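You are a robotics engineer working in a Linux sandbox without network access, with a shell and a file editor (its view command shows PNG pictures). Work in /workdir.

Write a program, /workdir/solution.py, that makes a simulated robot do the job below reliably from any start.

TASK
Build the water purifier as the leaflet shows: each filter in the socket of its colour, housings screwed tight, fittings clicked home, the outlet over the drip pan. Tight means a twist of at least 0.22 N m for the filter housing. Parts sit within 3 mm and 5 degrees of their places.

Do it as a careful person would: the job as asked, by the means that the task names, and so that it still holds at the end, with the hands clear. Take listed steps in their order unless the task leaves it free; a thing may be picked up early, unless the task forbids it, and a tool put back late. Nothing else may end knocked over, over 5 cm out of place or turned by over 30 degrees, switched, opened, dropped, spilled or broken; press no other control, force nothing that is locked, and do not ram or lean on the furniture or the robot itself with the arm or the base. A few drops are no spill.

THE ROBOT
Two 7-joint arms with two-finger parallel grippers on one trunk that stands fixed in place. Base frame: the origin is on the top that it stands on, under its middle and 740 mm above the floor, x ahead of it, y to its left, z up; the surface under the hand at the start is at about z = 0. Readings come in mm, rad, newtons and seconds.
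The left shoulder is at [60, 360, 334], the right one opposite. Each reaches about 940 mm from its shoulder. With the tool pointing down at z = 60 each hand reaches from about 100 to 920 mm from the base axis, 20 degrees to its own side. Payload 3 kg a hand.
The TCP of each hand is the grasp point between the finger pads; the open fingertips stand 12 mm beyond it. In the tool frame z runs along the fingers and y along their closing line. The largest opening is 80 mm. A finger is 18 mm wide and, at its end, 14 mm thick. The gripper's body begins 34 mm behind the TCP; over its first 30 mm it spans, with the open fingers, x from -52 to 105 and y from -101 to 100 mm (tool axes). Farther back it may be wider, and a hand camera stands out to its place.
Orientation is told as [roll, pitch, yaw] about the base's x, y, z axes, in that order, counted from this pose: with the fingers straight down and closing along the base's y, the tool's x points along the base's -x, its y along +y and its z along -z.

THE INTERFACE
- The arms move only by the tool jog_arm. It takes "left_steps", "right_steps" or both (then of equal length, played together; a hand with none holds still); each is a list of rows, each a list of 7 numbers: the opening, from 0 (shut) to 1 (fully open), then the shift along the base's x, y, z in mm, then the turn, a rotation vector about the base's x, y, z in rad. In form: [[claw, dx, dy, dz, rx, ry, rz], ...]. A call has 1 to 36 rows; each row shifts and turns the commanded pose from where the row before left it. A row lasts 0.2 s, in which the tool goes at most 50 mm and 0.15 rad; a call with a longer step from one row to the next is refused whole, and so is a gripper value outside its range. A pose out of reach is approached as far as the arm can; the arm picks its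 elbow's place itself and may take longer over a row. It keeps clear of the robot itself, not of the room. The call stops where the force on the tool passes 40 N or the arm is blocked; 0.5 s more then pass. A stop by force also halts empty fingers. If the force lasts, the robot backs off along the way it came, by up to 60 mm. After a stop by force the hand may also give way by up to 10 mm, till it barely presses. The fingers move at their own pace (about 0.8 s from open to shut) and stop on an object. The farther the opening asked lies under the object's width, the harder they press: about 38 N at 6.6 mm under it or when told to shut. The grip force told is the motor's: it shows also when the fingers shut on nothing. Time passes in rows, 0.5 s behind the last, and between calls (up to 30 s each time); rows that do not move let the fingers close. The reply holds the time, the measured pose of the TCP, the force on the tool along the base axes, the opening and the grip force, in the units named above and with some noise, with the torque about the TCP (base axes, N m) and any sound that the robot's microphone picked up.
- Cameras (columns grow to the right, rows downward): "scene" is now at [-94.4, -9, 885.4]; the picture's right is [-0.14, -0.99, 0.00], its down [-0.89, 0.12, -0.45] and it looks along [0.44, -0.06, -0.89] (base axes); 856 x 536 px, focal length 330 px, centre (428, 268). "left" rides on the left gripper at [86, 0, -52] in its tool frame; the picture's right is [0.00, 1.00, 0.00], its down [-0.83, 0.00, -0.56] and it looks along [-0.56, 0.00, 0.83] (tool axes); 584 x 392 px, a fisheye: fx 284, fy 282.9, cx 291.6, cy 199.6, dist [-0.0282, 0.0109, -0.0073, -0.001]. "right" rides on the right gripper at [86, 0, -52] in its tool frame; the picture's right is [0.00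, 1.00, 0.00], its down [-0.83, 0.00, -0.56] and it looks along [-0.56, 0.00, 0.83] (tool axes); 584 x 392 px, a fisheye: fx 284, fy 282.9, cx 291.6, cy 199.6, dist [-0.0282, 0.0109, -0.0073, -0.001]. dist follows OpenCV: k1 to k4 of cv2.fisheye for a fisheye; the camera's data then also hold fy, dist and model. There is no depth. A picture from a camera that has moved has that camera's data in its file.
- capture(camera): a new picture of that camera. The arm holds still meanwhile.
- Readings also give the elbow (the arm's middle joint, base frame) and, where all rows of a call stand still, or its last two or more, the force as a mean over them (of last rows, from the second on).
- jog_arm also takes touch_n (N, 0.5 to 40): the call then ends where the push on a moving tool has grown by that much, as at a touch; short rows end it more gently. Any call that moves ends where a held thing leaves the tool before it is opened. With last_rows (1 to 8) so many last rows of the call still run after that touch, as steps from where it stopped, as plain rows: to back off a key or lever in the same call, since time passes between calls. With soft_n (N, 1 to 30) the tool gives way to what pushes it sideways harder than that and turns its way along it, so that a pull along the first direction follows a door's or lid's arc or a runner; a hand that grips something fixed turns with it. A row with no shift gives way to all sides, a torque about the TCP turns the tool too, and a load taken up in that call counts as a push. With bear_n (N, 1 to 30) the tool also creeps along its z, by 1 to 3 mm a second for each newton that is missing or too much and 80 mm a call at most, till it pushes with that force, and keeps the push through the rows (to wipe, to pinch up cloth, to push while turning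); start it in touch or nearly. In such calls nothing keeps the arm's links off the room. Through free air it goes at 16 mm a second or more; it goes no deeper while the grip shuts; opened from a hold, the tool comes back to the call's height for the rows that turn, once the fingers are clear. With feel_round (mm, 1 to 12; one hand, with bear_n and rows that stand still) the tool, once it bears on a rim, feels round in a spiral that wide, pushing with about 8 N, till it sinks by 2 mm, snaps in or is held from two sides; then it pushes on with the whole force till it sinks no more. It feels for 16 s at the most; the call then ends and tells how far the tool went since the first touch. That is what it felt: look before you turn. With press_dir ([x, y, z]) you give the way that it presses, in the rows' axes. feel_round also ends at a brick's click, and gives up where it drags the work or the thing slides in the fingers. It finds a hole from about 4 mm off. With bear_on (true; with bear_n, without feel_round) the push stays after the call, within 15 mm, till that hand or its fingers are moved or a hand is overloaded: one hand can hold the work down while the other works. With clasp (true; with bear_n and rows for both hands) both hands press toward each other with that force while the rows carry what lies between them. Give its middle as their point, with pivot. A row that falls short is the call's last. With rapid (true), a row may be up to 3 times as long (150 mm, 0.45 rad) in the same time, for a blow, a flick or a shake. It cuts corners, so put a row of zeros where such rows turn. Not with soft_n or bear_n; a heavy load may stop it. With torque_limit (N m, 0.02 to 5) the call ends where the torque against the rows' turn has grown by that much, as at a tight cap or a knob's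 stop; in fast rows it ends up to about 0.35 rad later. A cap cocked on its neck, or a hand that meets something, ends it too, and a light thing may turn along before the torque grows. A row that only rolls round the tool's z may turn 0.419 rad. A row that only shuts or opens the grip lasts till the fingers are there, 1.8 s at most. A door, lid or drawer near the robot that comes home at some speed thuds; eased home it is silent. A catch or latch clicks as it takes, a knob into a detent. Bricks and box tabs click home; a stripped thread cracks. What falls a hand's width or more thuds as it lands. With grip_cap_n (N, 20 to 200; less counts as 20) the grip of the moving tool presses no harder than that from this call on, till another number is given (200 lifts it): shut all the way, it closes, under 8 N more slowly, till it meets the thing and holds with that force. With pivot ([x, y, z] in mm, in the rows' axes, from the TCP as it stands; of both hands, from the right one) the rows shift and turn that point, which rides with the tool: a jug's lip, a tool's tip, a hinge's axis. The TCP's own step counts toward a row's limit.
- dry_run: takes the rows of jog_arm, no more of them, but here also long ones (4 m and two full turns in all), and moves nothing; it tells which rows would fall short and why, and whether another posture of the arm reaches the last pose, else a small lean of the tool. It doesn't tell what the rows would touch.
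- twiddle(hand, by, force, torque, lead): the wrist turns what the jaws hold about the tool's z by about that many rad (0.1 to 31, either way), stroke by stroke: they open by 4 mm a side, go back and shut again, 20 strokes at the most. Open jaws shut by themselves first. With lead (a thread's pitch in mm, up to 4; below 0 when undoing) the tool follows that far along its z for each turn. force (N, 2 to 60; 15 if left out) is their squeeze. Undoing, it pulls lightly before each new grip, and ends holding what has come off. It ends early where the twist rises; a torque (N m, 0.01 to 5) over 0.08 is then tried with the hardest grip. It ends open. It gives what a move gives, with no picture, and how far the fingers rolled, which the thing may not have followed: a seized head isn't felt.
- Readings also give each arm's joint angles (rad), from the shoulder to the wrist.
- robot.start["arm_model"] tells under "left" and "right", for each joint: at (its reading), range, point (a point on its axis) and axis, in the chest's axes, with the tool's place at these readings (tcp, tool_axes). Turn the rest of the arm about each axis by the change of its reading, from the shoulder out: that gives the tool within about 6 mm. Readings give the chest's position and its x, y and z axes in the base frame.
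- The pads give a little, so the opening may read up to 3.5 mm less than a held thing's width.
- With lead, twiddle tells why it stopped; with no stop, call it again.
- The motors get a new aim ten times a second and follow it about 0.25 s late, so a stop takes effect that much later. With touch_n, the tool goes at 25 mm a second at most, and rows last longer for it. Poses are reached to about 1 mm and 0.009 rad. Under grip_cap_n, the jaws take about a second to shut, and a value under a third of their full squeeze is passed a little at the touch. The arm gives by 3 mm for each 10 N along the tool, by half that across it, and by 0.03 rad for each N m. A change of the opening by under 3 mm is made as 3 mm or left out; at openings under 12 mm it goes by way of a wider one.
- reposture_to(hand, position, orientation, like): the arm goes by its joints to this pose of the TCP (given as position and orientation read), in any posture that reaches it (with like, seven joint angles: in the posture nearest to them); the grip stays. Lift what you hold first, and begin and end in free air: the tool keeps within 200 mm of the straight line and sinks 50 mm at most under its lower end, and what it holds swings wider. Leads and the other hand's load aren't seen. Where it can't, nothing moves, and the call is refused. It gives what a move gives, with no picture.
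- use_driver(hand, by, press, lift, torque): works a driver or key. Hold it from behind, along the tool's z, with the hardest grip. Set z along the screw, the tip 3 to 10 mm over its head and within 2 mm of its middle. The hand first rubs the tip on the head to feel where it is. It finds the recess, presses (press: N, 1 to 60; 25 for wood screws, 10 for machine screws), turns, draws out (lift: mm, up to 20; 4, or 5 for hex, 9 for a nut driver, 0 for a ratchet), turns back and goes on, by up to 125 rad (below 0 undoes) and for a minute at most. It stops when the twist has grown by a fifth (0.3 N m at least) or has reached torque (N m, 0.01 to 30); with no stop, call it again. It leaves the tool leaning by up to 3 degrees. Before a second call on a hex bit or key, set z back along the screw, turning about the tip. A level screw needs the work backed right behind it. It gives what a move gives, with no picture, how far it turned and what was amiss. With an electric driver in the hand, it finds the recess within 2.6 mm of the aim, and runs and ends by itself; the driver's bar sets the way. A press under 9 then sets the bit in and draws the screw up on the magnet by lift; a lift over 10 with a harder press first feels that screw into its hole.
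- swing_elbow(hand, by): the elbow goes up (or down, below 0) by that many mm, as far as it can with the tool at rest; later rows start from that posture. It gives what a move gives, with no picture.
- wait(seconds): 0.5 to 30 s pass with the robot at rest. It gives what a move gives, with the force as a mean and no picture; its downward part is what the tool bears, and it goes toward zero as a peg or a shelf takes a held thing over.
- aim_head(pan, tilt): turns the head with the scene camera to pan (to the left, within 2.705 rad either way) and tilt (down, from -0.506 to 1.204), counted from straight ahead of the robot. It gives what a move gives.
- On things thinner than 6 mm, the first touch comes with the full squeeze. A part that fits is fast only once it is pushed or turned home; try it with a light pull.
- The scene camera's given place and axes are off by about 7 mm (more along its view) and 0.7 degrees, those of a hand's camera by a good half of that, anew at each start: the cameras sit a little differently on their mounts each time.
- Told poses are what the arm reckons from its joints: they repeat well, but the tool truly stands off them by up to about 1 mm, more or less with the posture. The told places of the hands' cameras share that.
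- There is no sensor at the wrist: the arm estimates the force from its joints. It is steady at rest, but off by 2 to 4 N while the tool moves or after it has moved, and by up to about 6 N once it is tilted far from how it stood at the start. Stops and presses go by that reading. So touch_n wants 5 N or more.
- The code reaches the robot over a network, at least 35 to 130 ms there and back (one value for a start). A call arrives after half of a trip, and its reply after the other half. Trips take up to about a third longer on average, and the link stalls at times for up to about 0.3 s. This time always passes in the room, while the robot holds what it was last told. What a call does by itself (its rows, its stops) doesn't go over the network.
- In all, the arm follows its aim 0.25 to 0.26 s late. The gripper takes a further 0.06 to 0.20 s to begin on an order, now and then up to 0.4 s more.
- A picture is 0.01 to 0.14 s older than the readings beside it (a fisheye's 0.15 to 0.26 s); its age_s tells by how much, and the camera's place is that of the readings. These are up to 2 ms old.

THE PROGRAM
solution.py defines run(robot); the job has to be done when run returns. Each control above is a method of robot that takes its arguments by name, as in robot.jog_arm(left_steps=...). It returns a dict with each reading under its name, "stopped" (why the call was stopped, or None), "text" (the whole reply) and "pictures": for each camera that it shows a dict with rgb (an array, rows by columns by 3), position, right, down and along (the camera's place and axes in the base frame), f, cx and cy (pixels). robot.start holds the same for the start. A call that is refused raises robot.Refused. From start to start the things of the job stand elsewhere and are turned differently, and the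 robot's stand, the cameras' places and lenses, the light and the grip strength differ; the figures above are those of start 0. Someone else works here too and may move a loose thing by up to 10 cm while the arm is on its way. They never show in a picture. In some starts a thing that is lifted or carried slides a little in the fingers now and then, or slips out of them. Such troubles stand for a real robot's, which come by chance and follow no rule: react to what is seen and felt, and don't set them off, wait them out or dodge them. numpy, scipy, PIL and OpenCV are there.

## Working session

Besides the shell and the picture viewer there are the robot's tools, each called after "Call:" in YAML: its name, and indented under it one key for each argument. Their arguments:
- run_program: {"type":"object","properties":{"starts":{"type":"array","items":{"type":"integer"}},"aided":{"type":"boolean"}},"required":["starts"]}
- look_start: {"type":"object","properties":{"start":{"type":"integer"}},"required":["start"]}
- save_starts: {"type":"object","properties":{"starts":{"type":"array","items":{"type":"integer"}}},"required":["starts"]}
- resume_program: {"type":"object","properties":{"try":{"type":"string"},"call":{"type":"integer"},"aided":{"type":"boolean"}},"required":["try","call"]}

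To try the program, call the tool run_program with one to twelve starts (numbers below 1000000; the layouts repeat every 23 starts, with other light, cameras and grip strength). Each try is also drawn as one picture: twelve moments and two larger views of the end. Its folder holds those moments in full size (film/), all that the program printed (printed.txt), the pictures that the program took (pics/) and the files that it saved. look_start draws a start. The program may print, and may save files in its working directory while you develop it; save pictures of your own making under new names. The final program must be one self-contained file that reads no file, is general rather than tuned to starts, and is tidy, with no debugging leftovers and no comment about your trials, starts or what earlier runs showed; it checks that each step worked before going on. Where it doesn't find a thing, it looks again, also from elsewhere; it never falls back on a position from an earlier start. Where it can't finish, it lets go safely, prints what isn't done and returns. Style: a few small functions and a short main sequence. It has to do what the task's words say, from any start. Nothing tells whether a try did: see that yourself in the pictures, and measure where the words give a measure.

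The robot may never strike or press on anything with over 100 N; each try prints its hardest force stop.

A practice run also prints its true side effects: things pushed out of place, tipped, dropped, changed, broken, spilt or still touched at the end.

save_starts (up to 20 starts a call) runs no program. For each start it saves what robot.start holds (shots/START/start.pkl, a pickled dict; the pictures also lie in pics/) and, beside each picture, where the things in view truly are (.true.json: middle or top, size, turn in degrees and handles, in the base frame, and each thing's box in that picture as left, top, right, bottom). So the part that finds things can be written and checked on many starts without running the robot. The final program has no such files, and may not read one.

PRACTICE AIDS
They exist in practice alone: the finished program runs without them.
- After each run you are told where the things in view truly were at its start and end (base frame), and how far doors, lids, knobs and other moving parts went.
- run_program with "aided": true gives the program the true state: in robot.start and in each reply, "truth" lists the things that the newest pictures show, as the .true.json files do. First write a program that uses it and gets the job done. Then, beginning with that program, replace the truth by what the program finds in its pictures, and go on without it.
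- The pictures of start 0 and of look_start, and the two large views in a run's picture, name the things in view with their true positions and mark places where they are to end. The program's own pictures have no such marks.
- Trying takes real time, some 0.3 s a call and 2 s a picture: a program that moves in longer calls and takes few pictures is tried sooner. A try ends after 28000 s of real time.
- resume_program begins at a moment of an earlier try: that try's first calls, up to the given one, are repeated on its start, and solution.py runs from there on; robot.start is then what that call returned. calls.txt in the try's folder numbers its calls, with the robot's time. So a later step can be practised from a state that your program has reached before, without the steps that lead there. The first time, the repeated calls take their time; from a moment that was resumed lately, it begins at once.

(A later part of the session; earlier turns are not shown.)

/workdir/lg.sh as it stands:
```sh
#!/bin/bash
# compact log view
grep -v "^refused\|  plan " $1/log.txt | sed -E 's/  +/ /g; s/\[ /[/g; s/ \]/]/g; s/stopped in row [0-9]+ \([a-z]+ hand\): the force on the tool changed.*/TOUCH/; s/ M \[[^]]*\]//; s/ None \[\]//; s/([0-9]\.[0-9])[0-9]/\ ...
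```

Call:
run_program:
  starts: [27,43,29,34,45,32]
  aided: true

```text
start 27: the program ran to its end; ended at 1583 s after 849 calls; force stops 0; side effects: none; picture: runs/029_start27/film.png
truly, at the start (base frame, mm): purifier base middle [330.0, 246.0, 31.0], turned -89.0 degrees; gasket middle [246.0, 776.0, 4.0], turned 65.0 degrees; sediment filter middle [459.0, -132.0, 48.0], turned -170.0 degrees; gasket middle [151.0, 244.0, 4.0], turned 134.0 degrees; carbon filter middle [383.0, 491.0, 48.0], turned 166.0 degrees; gasket middle [338.0, 635.0, 4.0], turned -111.0 degrees; membrane filter middle [451.0, 548.0, 48.0], turned -141.0 degrees; gasket middle [274.0, -36.0, 4.0], turned -178.0 degrees; mineral filter middle [419.0, -188.0, 48.0], turned 94.0 degrees; drip pan middle [505.0, 39.0, 9.0], turned 168.0 degrees; drip grid middle [509.0, 261.0, 10.0], turned 131.0 degrees; filter housing middle [528.0, 491.0, 29.0], turned -93.0 degrees; filter housing middle [502.0, 154.0, 29.0], turned 159.0 degrees; filter housing middle [479.0, 356.0, 29.0], turned -92.0 degrees; filter housing middle [567.0, -154.0, 29.0], turned -57.0 degrees; pressure gauge middle [145.0, 59.0, 13.0], turned -162.0 degrees
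truly, at the end (base frame, mm): purifier base middle [328.0, 246.0, 31.0], turned -89.0 degrees; gasket middle [379.0, 293.0, 44.0], turned 65.0 degrees; sediment filter middle [377.0, 382.0, 88.0], turned -139.0 degrees; gasket middle [382.0, 113.0, 44.0], turned 60.0 degrees; carbon filter middle [379.0, 292.0, 88.0], turned 152.0 degrees; gasket middle [380.0, 202.0, 44.0], turned 161.0 degrees; membrane filter middle [380.0, 202.0, 88.0], turned -169.0 degrees; gasket middle [377.0, 382.0, 44.0], turned -87.0 degrees; mineral filter middle [382.0, 112.0, 88.0], turned 110.0 degrees; drip pan middle [270.0, 121.0, 49.0], turned 91.0 degrees; drip grid middle [270.0, 121.0, 54.0], turned 91.0 degrees; filter housing middle [379.0, 292.0, 99.0], turned 147.0 degrees; filter housing middle [380.0, 202.0, 98.0], turned 157.0 degrees; filter housing middle [382.0, 112.0, 98.0], turned 160.0 degrees; filter housing middle [377.0, 382.0, 98.0], turned 172.0 degrees; pressure gauge middle [267.0, 385.0, 53.0], turned 124.0 degrees

start 43: the program ran to its end; ended at 2488 s after 1475 calls; force stops 0; side effects: none; picture: runs/029_start43/film.png
truly, at the start (base frame, mm): purifier base middle [345.0, 17.0, 31.0], turned -90.0 degrees; sediment filter middle [598.0, -260.0, 48.0], turned 86.0 degrees; gasket middle [150.0, -28.0, 4.0], turned -133.0 degrees; carbon filter middle [340.0, 282.0, 48.0], turned 91.0 degrees; gasket middle [120.0, 69.0, 4.0], turned 155.0 degrees; membrane filter middle [373.0, 525.0, 48.0], turned 139.0 degrees; gasket middle [373.0, -262.0, 4.0], turned 89.0 degrees; mineral filter middle [129.0, -212.0, 48.0], turned -89.0 degrees; drip pan middle [256.0, -232.0, 9.0], turned 25.0 degrees; drip grid middle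 [513.0, 256.0, 10.0], turned 26.0 degrees; filter housing middle [252.0, 311.0, 29.0], turned 95.0 degrees; filter housing middle [327.0, -354.0, 29.0], turned -8.0 degrees; filter housing middle [401.0, 439.0, 29.0], turned -22.0 degrees; filter housing middle [218.0, -376.0, 29.0], turned 87.0 degrees; pressure gauge middle [432.0, -460.0, 13.0], turned 88.0 degrees; flow knob middle [492.0, 164.0, 10.0], turned -9.0 degrees
truly, at the end (base frame, mm): purifier base middle [344.0, 16.0, 31.0], turned -90.0 degrees; gasket middle [396.0, -119.0, 44.0], turned 142.0 degrees; sediment filter middle [397.0, 151.0, 88.0], turned 116.0 degrees; gasket middle [397.0, 61.0, 44.0], turned -139.0 degrees; carbon filter middle [397.0, 61.0, 88.0], turned 106.0 degrees; gasket middle [396.0, -29.0, 44.0], turned 7.0 degrees; membrane filter middle [396.0, -29.0, 88.0], turned 64.0 degrees; gasket middle [397.0, 151.0, 44.0], turned -166.0 degrees; mineral filter middle [395.0, -119.0, 88.0], turned -13.0 degrees; drip pan middle [256.0, -232.0, 9.0], turned 25.0 degrees; drip grid middle [513.0, 256.0, 10.0], turned 26.0 degrees; filter housing middle [397.0, 151.0, 98.0], turned 142.0 degrees; filter housing middle [396.0, 61.0, 98.0], turned 99.0 degrees; filter housing middle [396.0, -29.0, 99.0], turned -19.0 degrees; filter housing middle [395.0, -119.0, 98.0], turned 140.0 degrees; pressure gauge middle [432.0, -460.0, 13.0], turned 88.0 degrees
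Stopped because the base has been moved. Not done: jumper 1, jumper 2, jumper 3, gauge, knob, drip pan, drip grid, outlet.

start 29: the program ran to its end; ended at 2102 s after 1270 calls; force stops 1, the hardest at 88 N; side effects: none; picture: runs/029_start29/film.png
truly, at the start (base frame, mm): purifier base middle [345.0, -21.0, 31.0], turned -90.0 degrees; gasket middle [377.0, 234.0, 4.0], turned -77.0 degrees; sediment filter middle [211.0, -330.0, 48.0], turned -86.0 degrees; gasket middle [125.0, -9.0, 4.0], turned -47.0 degrees; carbon filter middle [280.0, 307.0, 48.0], turned 18.0 degrees; gasket middle [468.0, 383.0, 4.0], turned -127.0 degrees; membrane filter middle [498.0, 12.0, 48.0], turned 101.0 degrees; gasket middle [307.0, -320.0, 4.0], turned 39.0 degrees; mineral filter middle [495.0, -61.0, 48.0], turned 86.0 degrees; drip pan middle [587.0, -338.0, 9.0], turned 83.0 degrees; drip grid middle [517.0, 289.0, 10.0], turned -17.0 degrees; filter housing middle [361.0, 398.0, 29.0], turned 121.0 degrees; filter housing middle [452.0, -267.0, 29.0], turned 171.0 degrees; filter housing middle [180.0, 474.0, 29.0], turned -46.0 degrees; filter housing middle [387.0, -432.0, 29.0], turned 111.0 degrees; pressure gauge middle [69.0, -184.0, 13.0], turned -3.0 degrees
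truly, at the end (base frame, mm): purifier base middle [344.0, -22.0, 31.0], turned -91.0 degrees; gasket middle [397.0, 113.0, 44.0], turned -76.0 degrees; sediment filter middle [400.0, 112.0, 89.0], turned -130.0 degrees; gasket middle [394.0, -157.0, 44.0], turned -70.0 degrees; carbon filter middle [396.0, 23.0, 88.0], turned 47.0 degrees; gasket middle [396.0, 23.0, 44.0], turned -157.0 degrees; membrane filter middle [395.0, -68.0, 88.0], turned 56.0 degrees; gasket middle [395.0, -68.0, 44.0], turned 43.0 degrees; mineral filter middle [394.0, -158.0, 88.0], turned 70.0 degrees; drip pan middle [587.0, -338.0, 9.0], turned 83.0 degrees; drip grid middle [521.0, 285.0, 10.0], turned -16.0 degrees; filter housing middle [395.0, -67.0, 98.0], turned -171.0 degrees; filter housing middle [397.0, 113.0, 98.0], turned 143.0 degrees; filter housing middle [394.0, -157.0, 98.0], turned -133.0 degrees; filter housing middle [396.0, 23.0, 98.0], turned 173.0 degrees; pressure gauge middle [69.0, -184.0, 13.0], turned -3.0 degrees
Stopped because no jumper is to be seen. Not done: jumper 2, jumper 3, gauge, knob, drip pan, drip grid, outlet.

start 34: the program ran to its end; ended at 905 s after 659 calls; force stops 0; side effects: none; picture: runs/029_start34/film.png
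truly, at the start (base frame, mm): purifier base middle [335.0, 150.0, 31.0], turned -90.0 degrees; gasket middle [153.0, 244.0, 4.0], turned 131.0 degrees; sediment filter middle [498.0, -34.0, 48.0], turned 88.0 degrees; gasket middle [174.0, -84.0, 4.0], turned -17.0 degrees; carbon filter middle [522.0, 299.0, 48.0], turned -50.0 degrees; gasket middle [362.0, 589.0, 4.0], turned -40.0 degrees; membrane filter middle [416.0, 472.0, 48.0], turned 49.0 degrees; gasket middle [121.0, -176.0, 4.0], turned 122.0 degrees; mineral filter middle [210.0, -283.0, 48.0], turned -100.0 degrees; drip pan middle [527.0, -113.0, 9.0], turned 1.0 degrees; drip grid middle [583.0, 461.0, 10.0], turned 134.0 degrees; filter housing middle [263.0, 451.0, 29.0], turned 14.0 degrees; filter housing middle [418.0, -102.0, 29.0], turned 85.0 degrees; filter housing middle [239.0, 545.0, 29.0], turned -1.0 degrees; filter housing middle [473.0, -232.0, 29.0], turned 117.0 degrees; pressure gauge middle [336.0, -174.0, 13.0], turned 34.0 degrees
truly, at the end (base frame, mm): purifier base middle [335.0, 150.0, 31.0], turned -90.0 degrees; gasket middle [403.0, 45.0, 57.0], turned -153.0 degrees; sediment filter middle [498.0, -34.0, 48.0], turned 88.0 degrees; gasket middle [387.0, 285.0, 44.0], turned -15.0 degrees; carbon filter middle [522.0, 299.0, 48.0], turned -50.0 degrees; gasket middle [387.0, 195.0, 44.0], turned -97.0 degrees; membrane filter middle [416.0, 472.0, 48.0], turned 49.0 degrees; gasket middle [387.0, 106.0, 44.0], turned 136.0 degrees; mineral filter middle [210.0, -283.0, 48.0], turned -100.0 degrees; drip pan middle [527.0, -113.0, 9.0], turned 1.0 degrees; drip grid middle [583.0, 461.0, 10.0], turned 134.0 degrees; filter housing middle [263.0, 451.0, 29.0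], turned 14.0 degrees; filter housing middle [418.0, -102.0, 29.0], turned 85.0 degrees; filter housing middle [239.0, 545.0, 29.0], turned -1.0 degrees; filter housing middle [473.0, -232.0, 29.0], turned 117.0 degrees; pressure gauge middle [336.0, -174.0, 13.0], turned 34.0 degrees
Stopped because no gasket is to be seen. Not done: gasket 4, sediment filter, carbon filter, membrane filter, mineral filter, housing 1, housing 2, housing 3, housing 4, jumper 1, jumper 2, jumper 3, gauge, knob, drip pan, drip grid, outlet.

start 45: the program ran to its end; ended at 1096 s after 799 calls; force stops 0; side effects: none; picture: runs/029_start45/film.png
truly, at the start (base frame, mm): purifier base middle [336.0, 258.0, 31.0], turned -91.0 degrees; gasket middle [136.0, 457.0, 4.0], turned -81.0 degrees; sediment filter middle [204.0, -27.0, 48.0], turned -28.0 degrees; gasket middle [509.0, -150.0, 4.0], turned 168.0 degrees; carbon filter middle [157.0, 582.0, 48.0], turned -80.0 degrees; gasket middle [305.0, 514.0, 4.0], turned 58.0 degrees; membrane filter middle [427.0, 524.0, 48.0], turned 106.0 degrees; gasket middle [109.0, -96.0, 4.0], turned 126.0 degrees; mineral filter middle [131.0, 98.0, 48.0], turned -171.0 degrees; drip pan middle [492.0, 162.0, 9.0], turned -106.0 degrees; drip grid middle [518.0, 301.0, 10.0], turned -132.0 degrees; filter housing middle [202.0, 693.0, 29.0], turned -173.0 degrees; filter housing middle [448.0, -27.0, 29.0], turned 84.0 degrees; filter housing middle [512.0, 414.0, 29.0], turned -89.0 degrees; filter housing middle [283.0, -3.0, 29.0], turned 93.0 degrees; pressure gauge middle [346.0, -124.0, 13.0], turned -84.0 degrees
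truly, at the end (base frame, mm): purifier base middle [336.0, 258.0, 31.0], turned -91.0 degrees; gasket middle [387.0, 212.0, 44.0], turned -75.0 degrees; sediment filter middle [204.0, -27.0, 48.0], turned -28.0 degrees; gasket middle [390.0, 393.0, 44.0], turned 123.0 degrees; carbon filter middle [402.0, 849.0, 48.0], turned 175.0 degrees; gasket middle [388.0, 302.0, 44.0], turned -1.0 degrees; membrane filter middle [427.0, 524.0, 48.0], turned 106.0 degrees; gasket middle [425.0, 70.0, 27.0], turned 94.0 degrees; mineral filter middle [131.0, 98.0, 48.0], turned -171.0 degrees; drip pan middle [492.0, 162.0, 9.0], turned -106.0 degrees; drip grid middle [518.0, 301.0, 10.0], turned -132.0 degrees; filter housing middle [202.0, 693.0, 29.0], turned -173.0 degrees; filter housing middle [448.0, -27.0, 29.0], turned 84.0 degrees; filter housing middle [512.0, 414.0, 29.0], turned -89.0 degrees; filter housing middle [283.0, -3.0, 29.0], turned 93.0 degrees; pressure gauge middle [346.0, -124.0, 13.0], turned -84.0 degrees
Stopped because no gasket is to be seen. Not done: gasket 4, sediment filter, carbon filter, membrane filter, mineral filter, housing 1, housing 2, housing 3, housing 4, jumper 1, jumper 2, jumper 3, gauge, knob, drip pan, drip grid, outlet.

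start 32: the program ran to its end; ended at 2044 s after 1177 calls; force stops 1, the hardest at 62 N; side effects: none; picture: runs/029_start32/film.png
truly, at the start (base frame, mm): purifier base middle [367.0, 37.0, 31.0], turned -91.0 degrees; gasket middle [332.0, 353.0, 4.0], turned -17.0 degrees; sediment filter middle [309.0, -331.0, 48.0], turned 4.0 degrees; gasket middle [102.0, 37.0, 4.0], turned -144.0 degrees; carbon filter middle [84.0, 124.0, 48.0], turned -146.0 degrees; membrane filter middle [206.0, 359.0, 48.0], turned 13.0 degrees; gasket middle [434.0, -274.0, 4.0], turned 74.0 degrees; mineral filter middle [376.0, -370.0, 48.0], turned 113.0 degrees; drip pan middle [633.0, -247.0, 9.0], turned 106.0 degrees; drip grid middle [512.0, 0.0, 10.0], turned 87.0 degrees; filter housing middle [589.0, 330.0, 29.0], turned 153.0 degrees; filter housing middle [523.0, -399.0, 29.0], turned 66.0 degrees; filter housing middle [472.0, 297.0, 29.0], turned -59.0 degrees; filter housing middle [184.0, -194.0, 29.0], turned 179.0 degrees; flow knob middle [563.0, 470.0, 10.0], turned -13.0 degrees; outlet pipe middle [381.0, 560.0, 13.0], turned -28.0 degrees
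truly, at the end (base frame, mm): purifier base middle [366.0, 37.0, 31.0], turned -91.0 degrees; gasket middle [420.0, 171.0, 44.0], turned -4.0 degrees; sediment filter middle [420.0, 171.0, 88.0], turned -11.0 degrees; gasket middle [417.0, -99.0, 44.0], turned -162.0 degrees; carbon filter middle [419.0, 81.0, 88.0], turned 168.0 degrees; gasket middle [417.0, -9.0, 44.0], turned 123.0 degrees; membrane filter middle [418.0, -9.0, 88.0], turned 13.0 degrees; gasket middle [419.0, 81.0, 44.0], turned 90.0 degrees; mineral filter middle [417.0, -99.0, 88.0], turned 97.0 degrees; drip pan middle [304.0, -88.0, 49.0], turned 89.0 degrees; drip grid middle [303.0, -88.0, 54.0], turned -91.0 degrees; filter housing middle [417.0, -99.0, 99.0], turned 53.0 degrees; filter housing middle [419.0, 81.0, 98.0], turned 158.0 degrees; filter housing middle [418.0, -9.0, 99.0], turned 158.0 degrees; filter housing middle [420.0, 171.0, 99.0], turned 159.0 degrees; pressure gauge middle [310.0, 177.0, 53.0], turned 84.0 degrees
```

```bash
cd /workdir; for s in 27 43 29 34 45 32; do echo == $s; ./lg.sh runs/029_start$s 150 | grep '!!\|search\|\* .*stopped\|thud\|posture\|missed' | grep -v 'twist at' | sed 's/; the commanded pose is now the measured one//; s/array//g' | cut -c1-140 | awk 'NR<=26'; done
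```

```text
== 27
!! the fingers did not close on the gasket t229
!! no free way for the left arm t251
 search 190 [('gasket', ([161., 153., 0., -0., 0., 0.]))]
 posture [0.9 -0.7 0.1 2.9 2.3 -0.0 -1.5] [1.1 0.0 -0.5 2.8 2.5 -0.3 -0.8] [0.7 0.0 -0.0 2.8 2.5 -0.3 -0.8]
 posture [0.9 -0.0 0.2 2.6 2.7 -0.4 -0.8] [1.1 0.0 -0.5 2.8 2.5 -0.3 -0.8] [0.6 0.0 -0.0 2.8 2.5 -0.3 -0.8]
== 43
!! the fingers did not close on the gasket t136
 search 190 [('gasket', ([445., -311., -0., -0., -0., -0.]))]
!! the housing does not go into its seat t990
!! the housing is not where it was t1011
 search 190 []
 * jog_arm t1265 stopped in row 5 (right hand): the held thing left the tool []
!! the jumper slipped out of the fingers t1265
 search 190 [('jumper', None)]
 search 2000 [('jumper', None)]
!! the base has been moved t1400
 search 190 [('jumper', None)]
 search 2000 [('jumper', None)]
 posture [0.6 0.0 0.7 2.9 -2.2 1.3 -2.6] [0.9 0.0 0.0 2.8 -1.9 0.8 -3.4] [0.4 0.0 0.5 2.8 -1.9 0.8 -3.4]
 posture [0.4 0.0 0.5 2.8 -1.9 0.8 -3.4] [0.9 0.0 0.0 2.8 -1.9 0.8 -3.4] [0.4 0.0 0.5 2.8 -1.9 0.8 -3.4]
 posture [0.4 0.0 0.5 2.8 -1.9 0.8 -3.4] [0.9 0.0 0.0 2.8 -1.9 0.8 -3.4] [0.4 0.0 0.5 2.8 -1.9 0.8 -3.4]
 posture [0.4 0.0 0.5 2.8 -1.9 0.8 -3.4] [0.9 0.0 0.0 2.8 -1.9 0.8 -3.4] [0.4 0.0 0.5 2.8 -1.9 0.8 -3.4]
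!! the base has been moved t1552
 search 190 [('jumper', None)]
 search 2000 [('jumper', None)]
!! the base has been moved t1693
 search 190 [('jumper', None)]
 search 2000 [('jumper', None)]
!! the base has been moved t1853
 search 190 [('jumper', None)]
 search 2000 [('jumper', None)]
 posture [0.6 -0.0 0.5 2.8 -0.3 0.6 -2.1] [0.9 0.0 0.0 2.8 -1.9 0.8 -3.4] [0.5 0.0 0.4 2.8 -1.9 0.8 -3.4]
== 29
 * reposture_to t175 stopped (left hand): the held thing left the tool ['heard: thud']
!! the gasket slipped out of the fingers t175
 search 190 [('gasket', ([350., -258., 0., -0., -0., -0.]))]
 * jog_arm t363 stopped in row 5 (left hand): it sank and bears again, or is held from two sides []
!! the housing has been moved t631
 search 190 [('housing', ([214., 439., 27., 40., -100., -103.]))]
!! the fingers did not close on the housing t965
 search 190 [('housing', ([235., 427., 27., 54., -86., -89.]))]
 * jog_arm t1142 stopped in row 5 (left hand): it sank and bears again, or is held from two sides []
 * reposture_to t1394 stopped (right hand): the held thing left the tool ['heard: thud']
!! the jumper slipped out of the fingers t1394
 search 190 [('jumper', ([508., 302., 10., 15., -122., -118.]))]
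!! the jumper is not where it was t1442
 search 190 []
 * reposture_to t1495 stopped (left hand): the held thing left the tool []
!! the jumper slipped out of the fingers t1495
 search 190 [('jumper', None)]
 search 2000 [('jumper', None)]
 * reposture_to t1631 stopped (right hand): the held thing left the tool ['heard: thud']
!! the jumper slipped out of the fingers t1631
 search 190 [('jumper', None), ('jumper', None)]
 search 2000 [('jumper', None), ('jumper', ([482., 235., -0., 0., -0., 4.]))]
 * jog_arm t1760 stopped in row 3 (right hand): the force on the tool passed its limit at 88 N (the readings are from after the stop); the c
!! the jumper slipped out of the fingers t1760
 search 190 [('jumper', None), ('jumper', None)]
 search 2000 [('jumper', None), ('jumper', None)]
== 34
 * reposture_to t282 stopped (right hand): the held thing left the tool ['heard: thud']
!! the gasket slipped out of the fingers t282
 search 190 [('gasket', ([572., -300., 0., -0., -0., -0.]))]
 * reposture_to t329 stopped (right hand): the held thing left the tool []
!! the gasket slipped out of the fingers t329
 search 190 [('gasket', None)]
 search 2000 [('gasket', None)]
!! no gasket is to be seen t401
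 search 190 [('gasket', None)]
 search 2000 [('gasket', None)]
!! no gasket is to be seen t471
 search 190 [('gasket', None)]
 search 2000 [('gasket', None)]
!! no gasket is to be seen t556
 search 190 [('gasket', None)]
 search 2000 [('gasket', None)]
!! no gasket is to be seen t644
 search 190 [('gasket', None)]
 search 2000 [('gasket', None)]
!! no gasket is to be seen t731
 search 190 [('gasket', None)]
 search 2000 [('gasket', None)]
!! no gasket is to be seen t812
 search 190 [('gasket', None)]
 search 2000 [('gasket', None)]
!! no gasket is to be seen t895
== 45
 * reposture_to t158 stopped (left hand): the held thing left the tool []
!! the gasket slipped out of the fingers t158
 search 190 [('gasket', None)]
 search 2000 [('gasket', None)]
!! no way to move the gasket t283
!! no gasket is to be seen t379
 posture [0.0 0.0 0.2 2.2 0.1 1.2 0.2] [1.1 0.0 0.0 2.6 -0.9 1.2 -0.4] [0.8 0.0 0.3 2.6 -0.9 1.2 -0.4]
 posture [0.8 0.0 0.3 2.6 -0.9 1.2 -0.4] [1.1 0.0 0.0 2.6 -0.9 1.2 -0.4] [0.8 0.0 0.3 2.6 -0.9 1.2 -0.4]
 posture [0.8 0.0 0.3 2.6 -0.9 1.2 -0.4] [1.1 0.0 0.0 2.6 -0.9 1.2 -0.4] [0.8 0.0 0.3 2.6 -0.9 1.2 -0.4]
 posture [0.8 0.0 0.3 2.6 -0.9 1.2 -0.4] [1.1 0.0 0.0 2.6 -0.9 1.2 -0.4] [0.8 0.0 0.3 2.6 -0.9 1.2 -0.4]
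 search 190 [('gasket', None)]
 search 2000 [('gasket', None)]
!! no gasket is to be seen t468
 search 190 [('gasket', None)]
 search 2000 [('gasket', None)]
!! no gasket is to be seen t557
 search 190 [('gasket', None)]
 search 2000 [('gasket', None)]
!! no gasket is to be seen t649
 search 190 [('gasket', None)]
 search 2000 [('gasket', None)]
!! no gasket is to be seen t737
 search 190 [('gasket', None)]
 search 2000 [('gasket', None)]
!! no gasket is to be seen t823
 search 190 [('gasket', None)]
== 32
!! the base has been moved t1068
 search 190 []
 posture [0.3 -0.0 0.6 2.6 -1.3 0.1 -3.] [0.7 0. 0.1 2.8 -2.0 0.8 -3.4] [0.3 0.0 0.5 2.8 -2.0 0.8 -3.4]
 posture [0.3 0.0 0.5 2.8 -2.0 0.8 -3.4] [0.7 0. 0.1 2.8 -2.0 0.8 -3.4] [0.3 0.0 0.5 2.8 -2.0 0.8 -3.4]
 posture [0.3 0.0 0.5 2.8 -2.0 0.8 -3.4] [0.7 0. 0.1 2.8 -2.0 0.8 -3.4] [0.3 0.0 0.5 2.8 -2.0 0.8 -3.4]
 posture [0.3 0.0 0.5 2.8 -2.0 0.8 -3.4] [0.7 0. 0.1 2.8 -2.0 0.8 -3.4] [0.3 0.0 0.5 2.8 -2.0 0.8 -3.4]
!! the base has been moved t1158
 search 190 []
!! the base has been moved t1251
 search 190 []
!! the base has been moved t1338
 posture [0.4 -0.0 0.1 2.7 -1.5 -0.3 0.1] [0.0 -0. 0.5 2.7 -1.5 -0.4 0.7] [0.4 -0. 0.1 2.7 -1.5 -0.4 0.8]
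 search 190 []
!! the base has been moved t1432
 search 190 []
 posture [0.4 -0.7 -0.1 1.7 1.2 1.4 -0.2] [0.6 -1.0 -0.2 1.5 1.4 1.5 -0.3] [0.0 -0.8 -0.3 1.5 1.9 2.0 -0.3]
 * jog_arm t1609 stopped in row 5 (left hand): the force on the tool passed its limit at 62 N (the readings are from after the stop); the co
!! the jumper does not click t1611
 search 190 []
 posture [0.0 -0.0 -0.0 2.4 -1.5 0.5 -0.5] [-0.6 0. 0.0 2.8 -2.3 0.4 -0.3] [-0.2 0. -0.3 2.8 -2.3 0.4 -0.3]
 posture [-0.2 0. -0.3 2.8 -2.3 0.4 -0.3] [-0.6 0. 0.0 2.8 -2.3 0.4 -0.3] [-0.2 0. -0.3 2.8 -2.3 0.4 -0.3]
 posture [-0.2 0. -0.3 2.8 -2.3 0.4 -0.3] [-0.6 0. 0.0 2.8 -2.3 0.4 -0.3] [-0.2 0. -0.3 2.8 -2.3 0.4 -0.3]
 posture [-0.2 0. -0.3 2.8 -2.3 0.4 -0.3] [-0.6 0. 0.0 2.8 -2.3 0.4 -0.3] [-0.2 0. -0.3 2.8 -2.3 0.4 -0.3]
```

```bash
cd /workdir && ls && wc -l src/*.py
```

```text
__pycache__
dev.py
dv.py
fake.py
gs.sh
kin.py
lg.sh
mont.py
old
ortho.py
pics
pk.py
pt.py
runs
shots
solution.py
src
src_023
src_025
start0
t1.py
t10.py
t11.py
t12.py
t13.py
t14.py
t15.py
t16.py
t17.py
t18.py
t19.py
t2.py
t20.py
t21.py
t22.py
t23.py
t24.py
t3.py
t30.py
t31.py
t32.py
t33.py
t34.py
t35.py
t36.py
t37.py
t38.py
t39.py
t4.py
t40.py
t41.py
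t42.py
t43.py
t44.py
t45.py
t46.py
t5.py
t6.py
t7.py
t8.py
t9.py
tmp
v
xlib.py
xp.py
   21 src/00_head.py
   39 src/05_dev.py
  116 src/10_geom.py
  110 src/20_arm.py
  112 src/30_kit.py
  100 src/35_view.py
  117 src/40_plan.py
  168 src/50_robot.py
  216 src/60_fit.py
  159 src/70_survey.py
   71 src/75_search.py
   89 src/80_choose.py
  123 src/85_handle.py
  132 src/88_seat.py
  167 src/90_build.py
 1740 total
```

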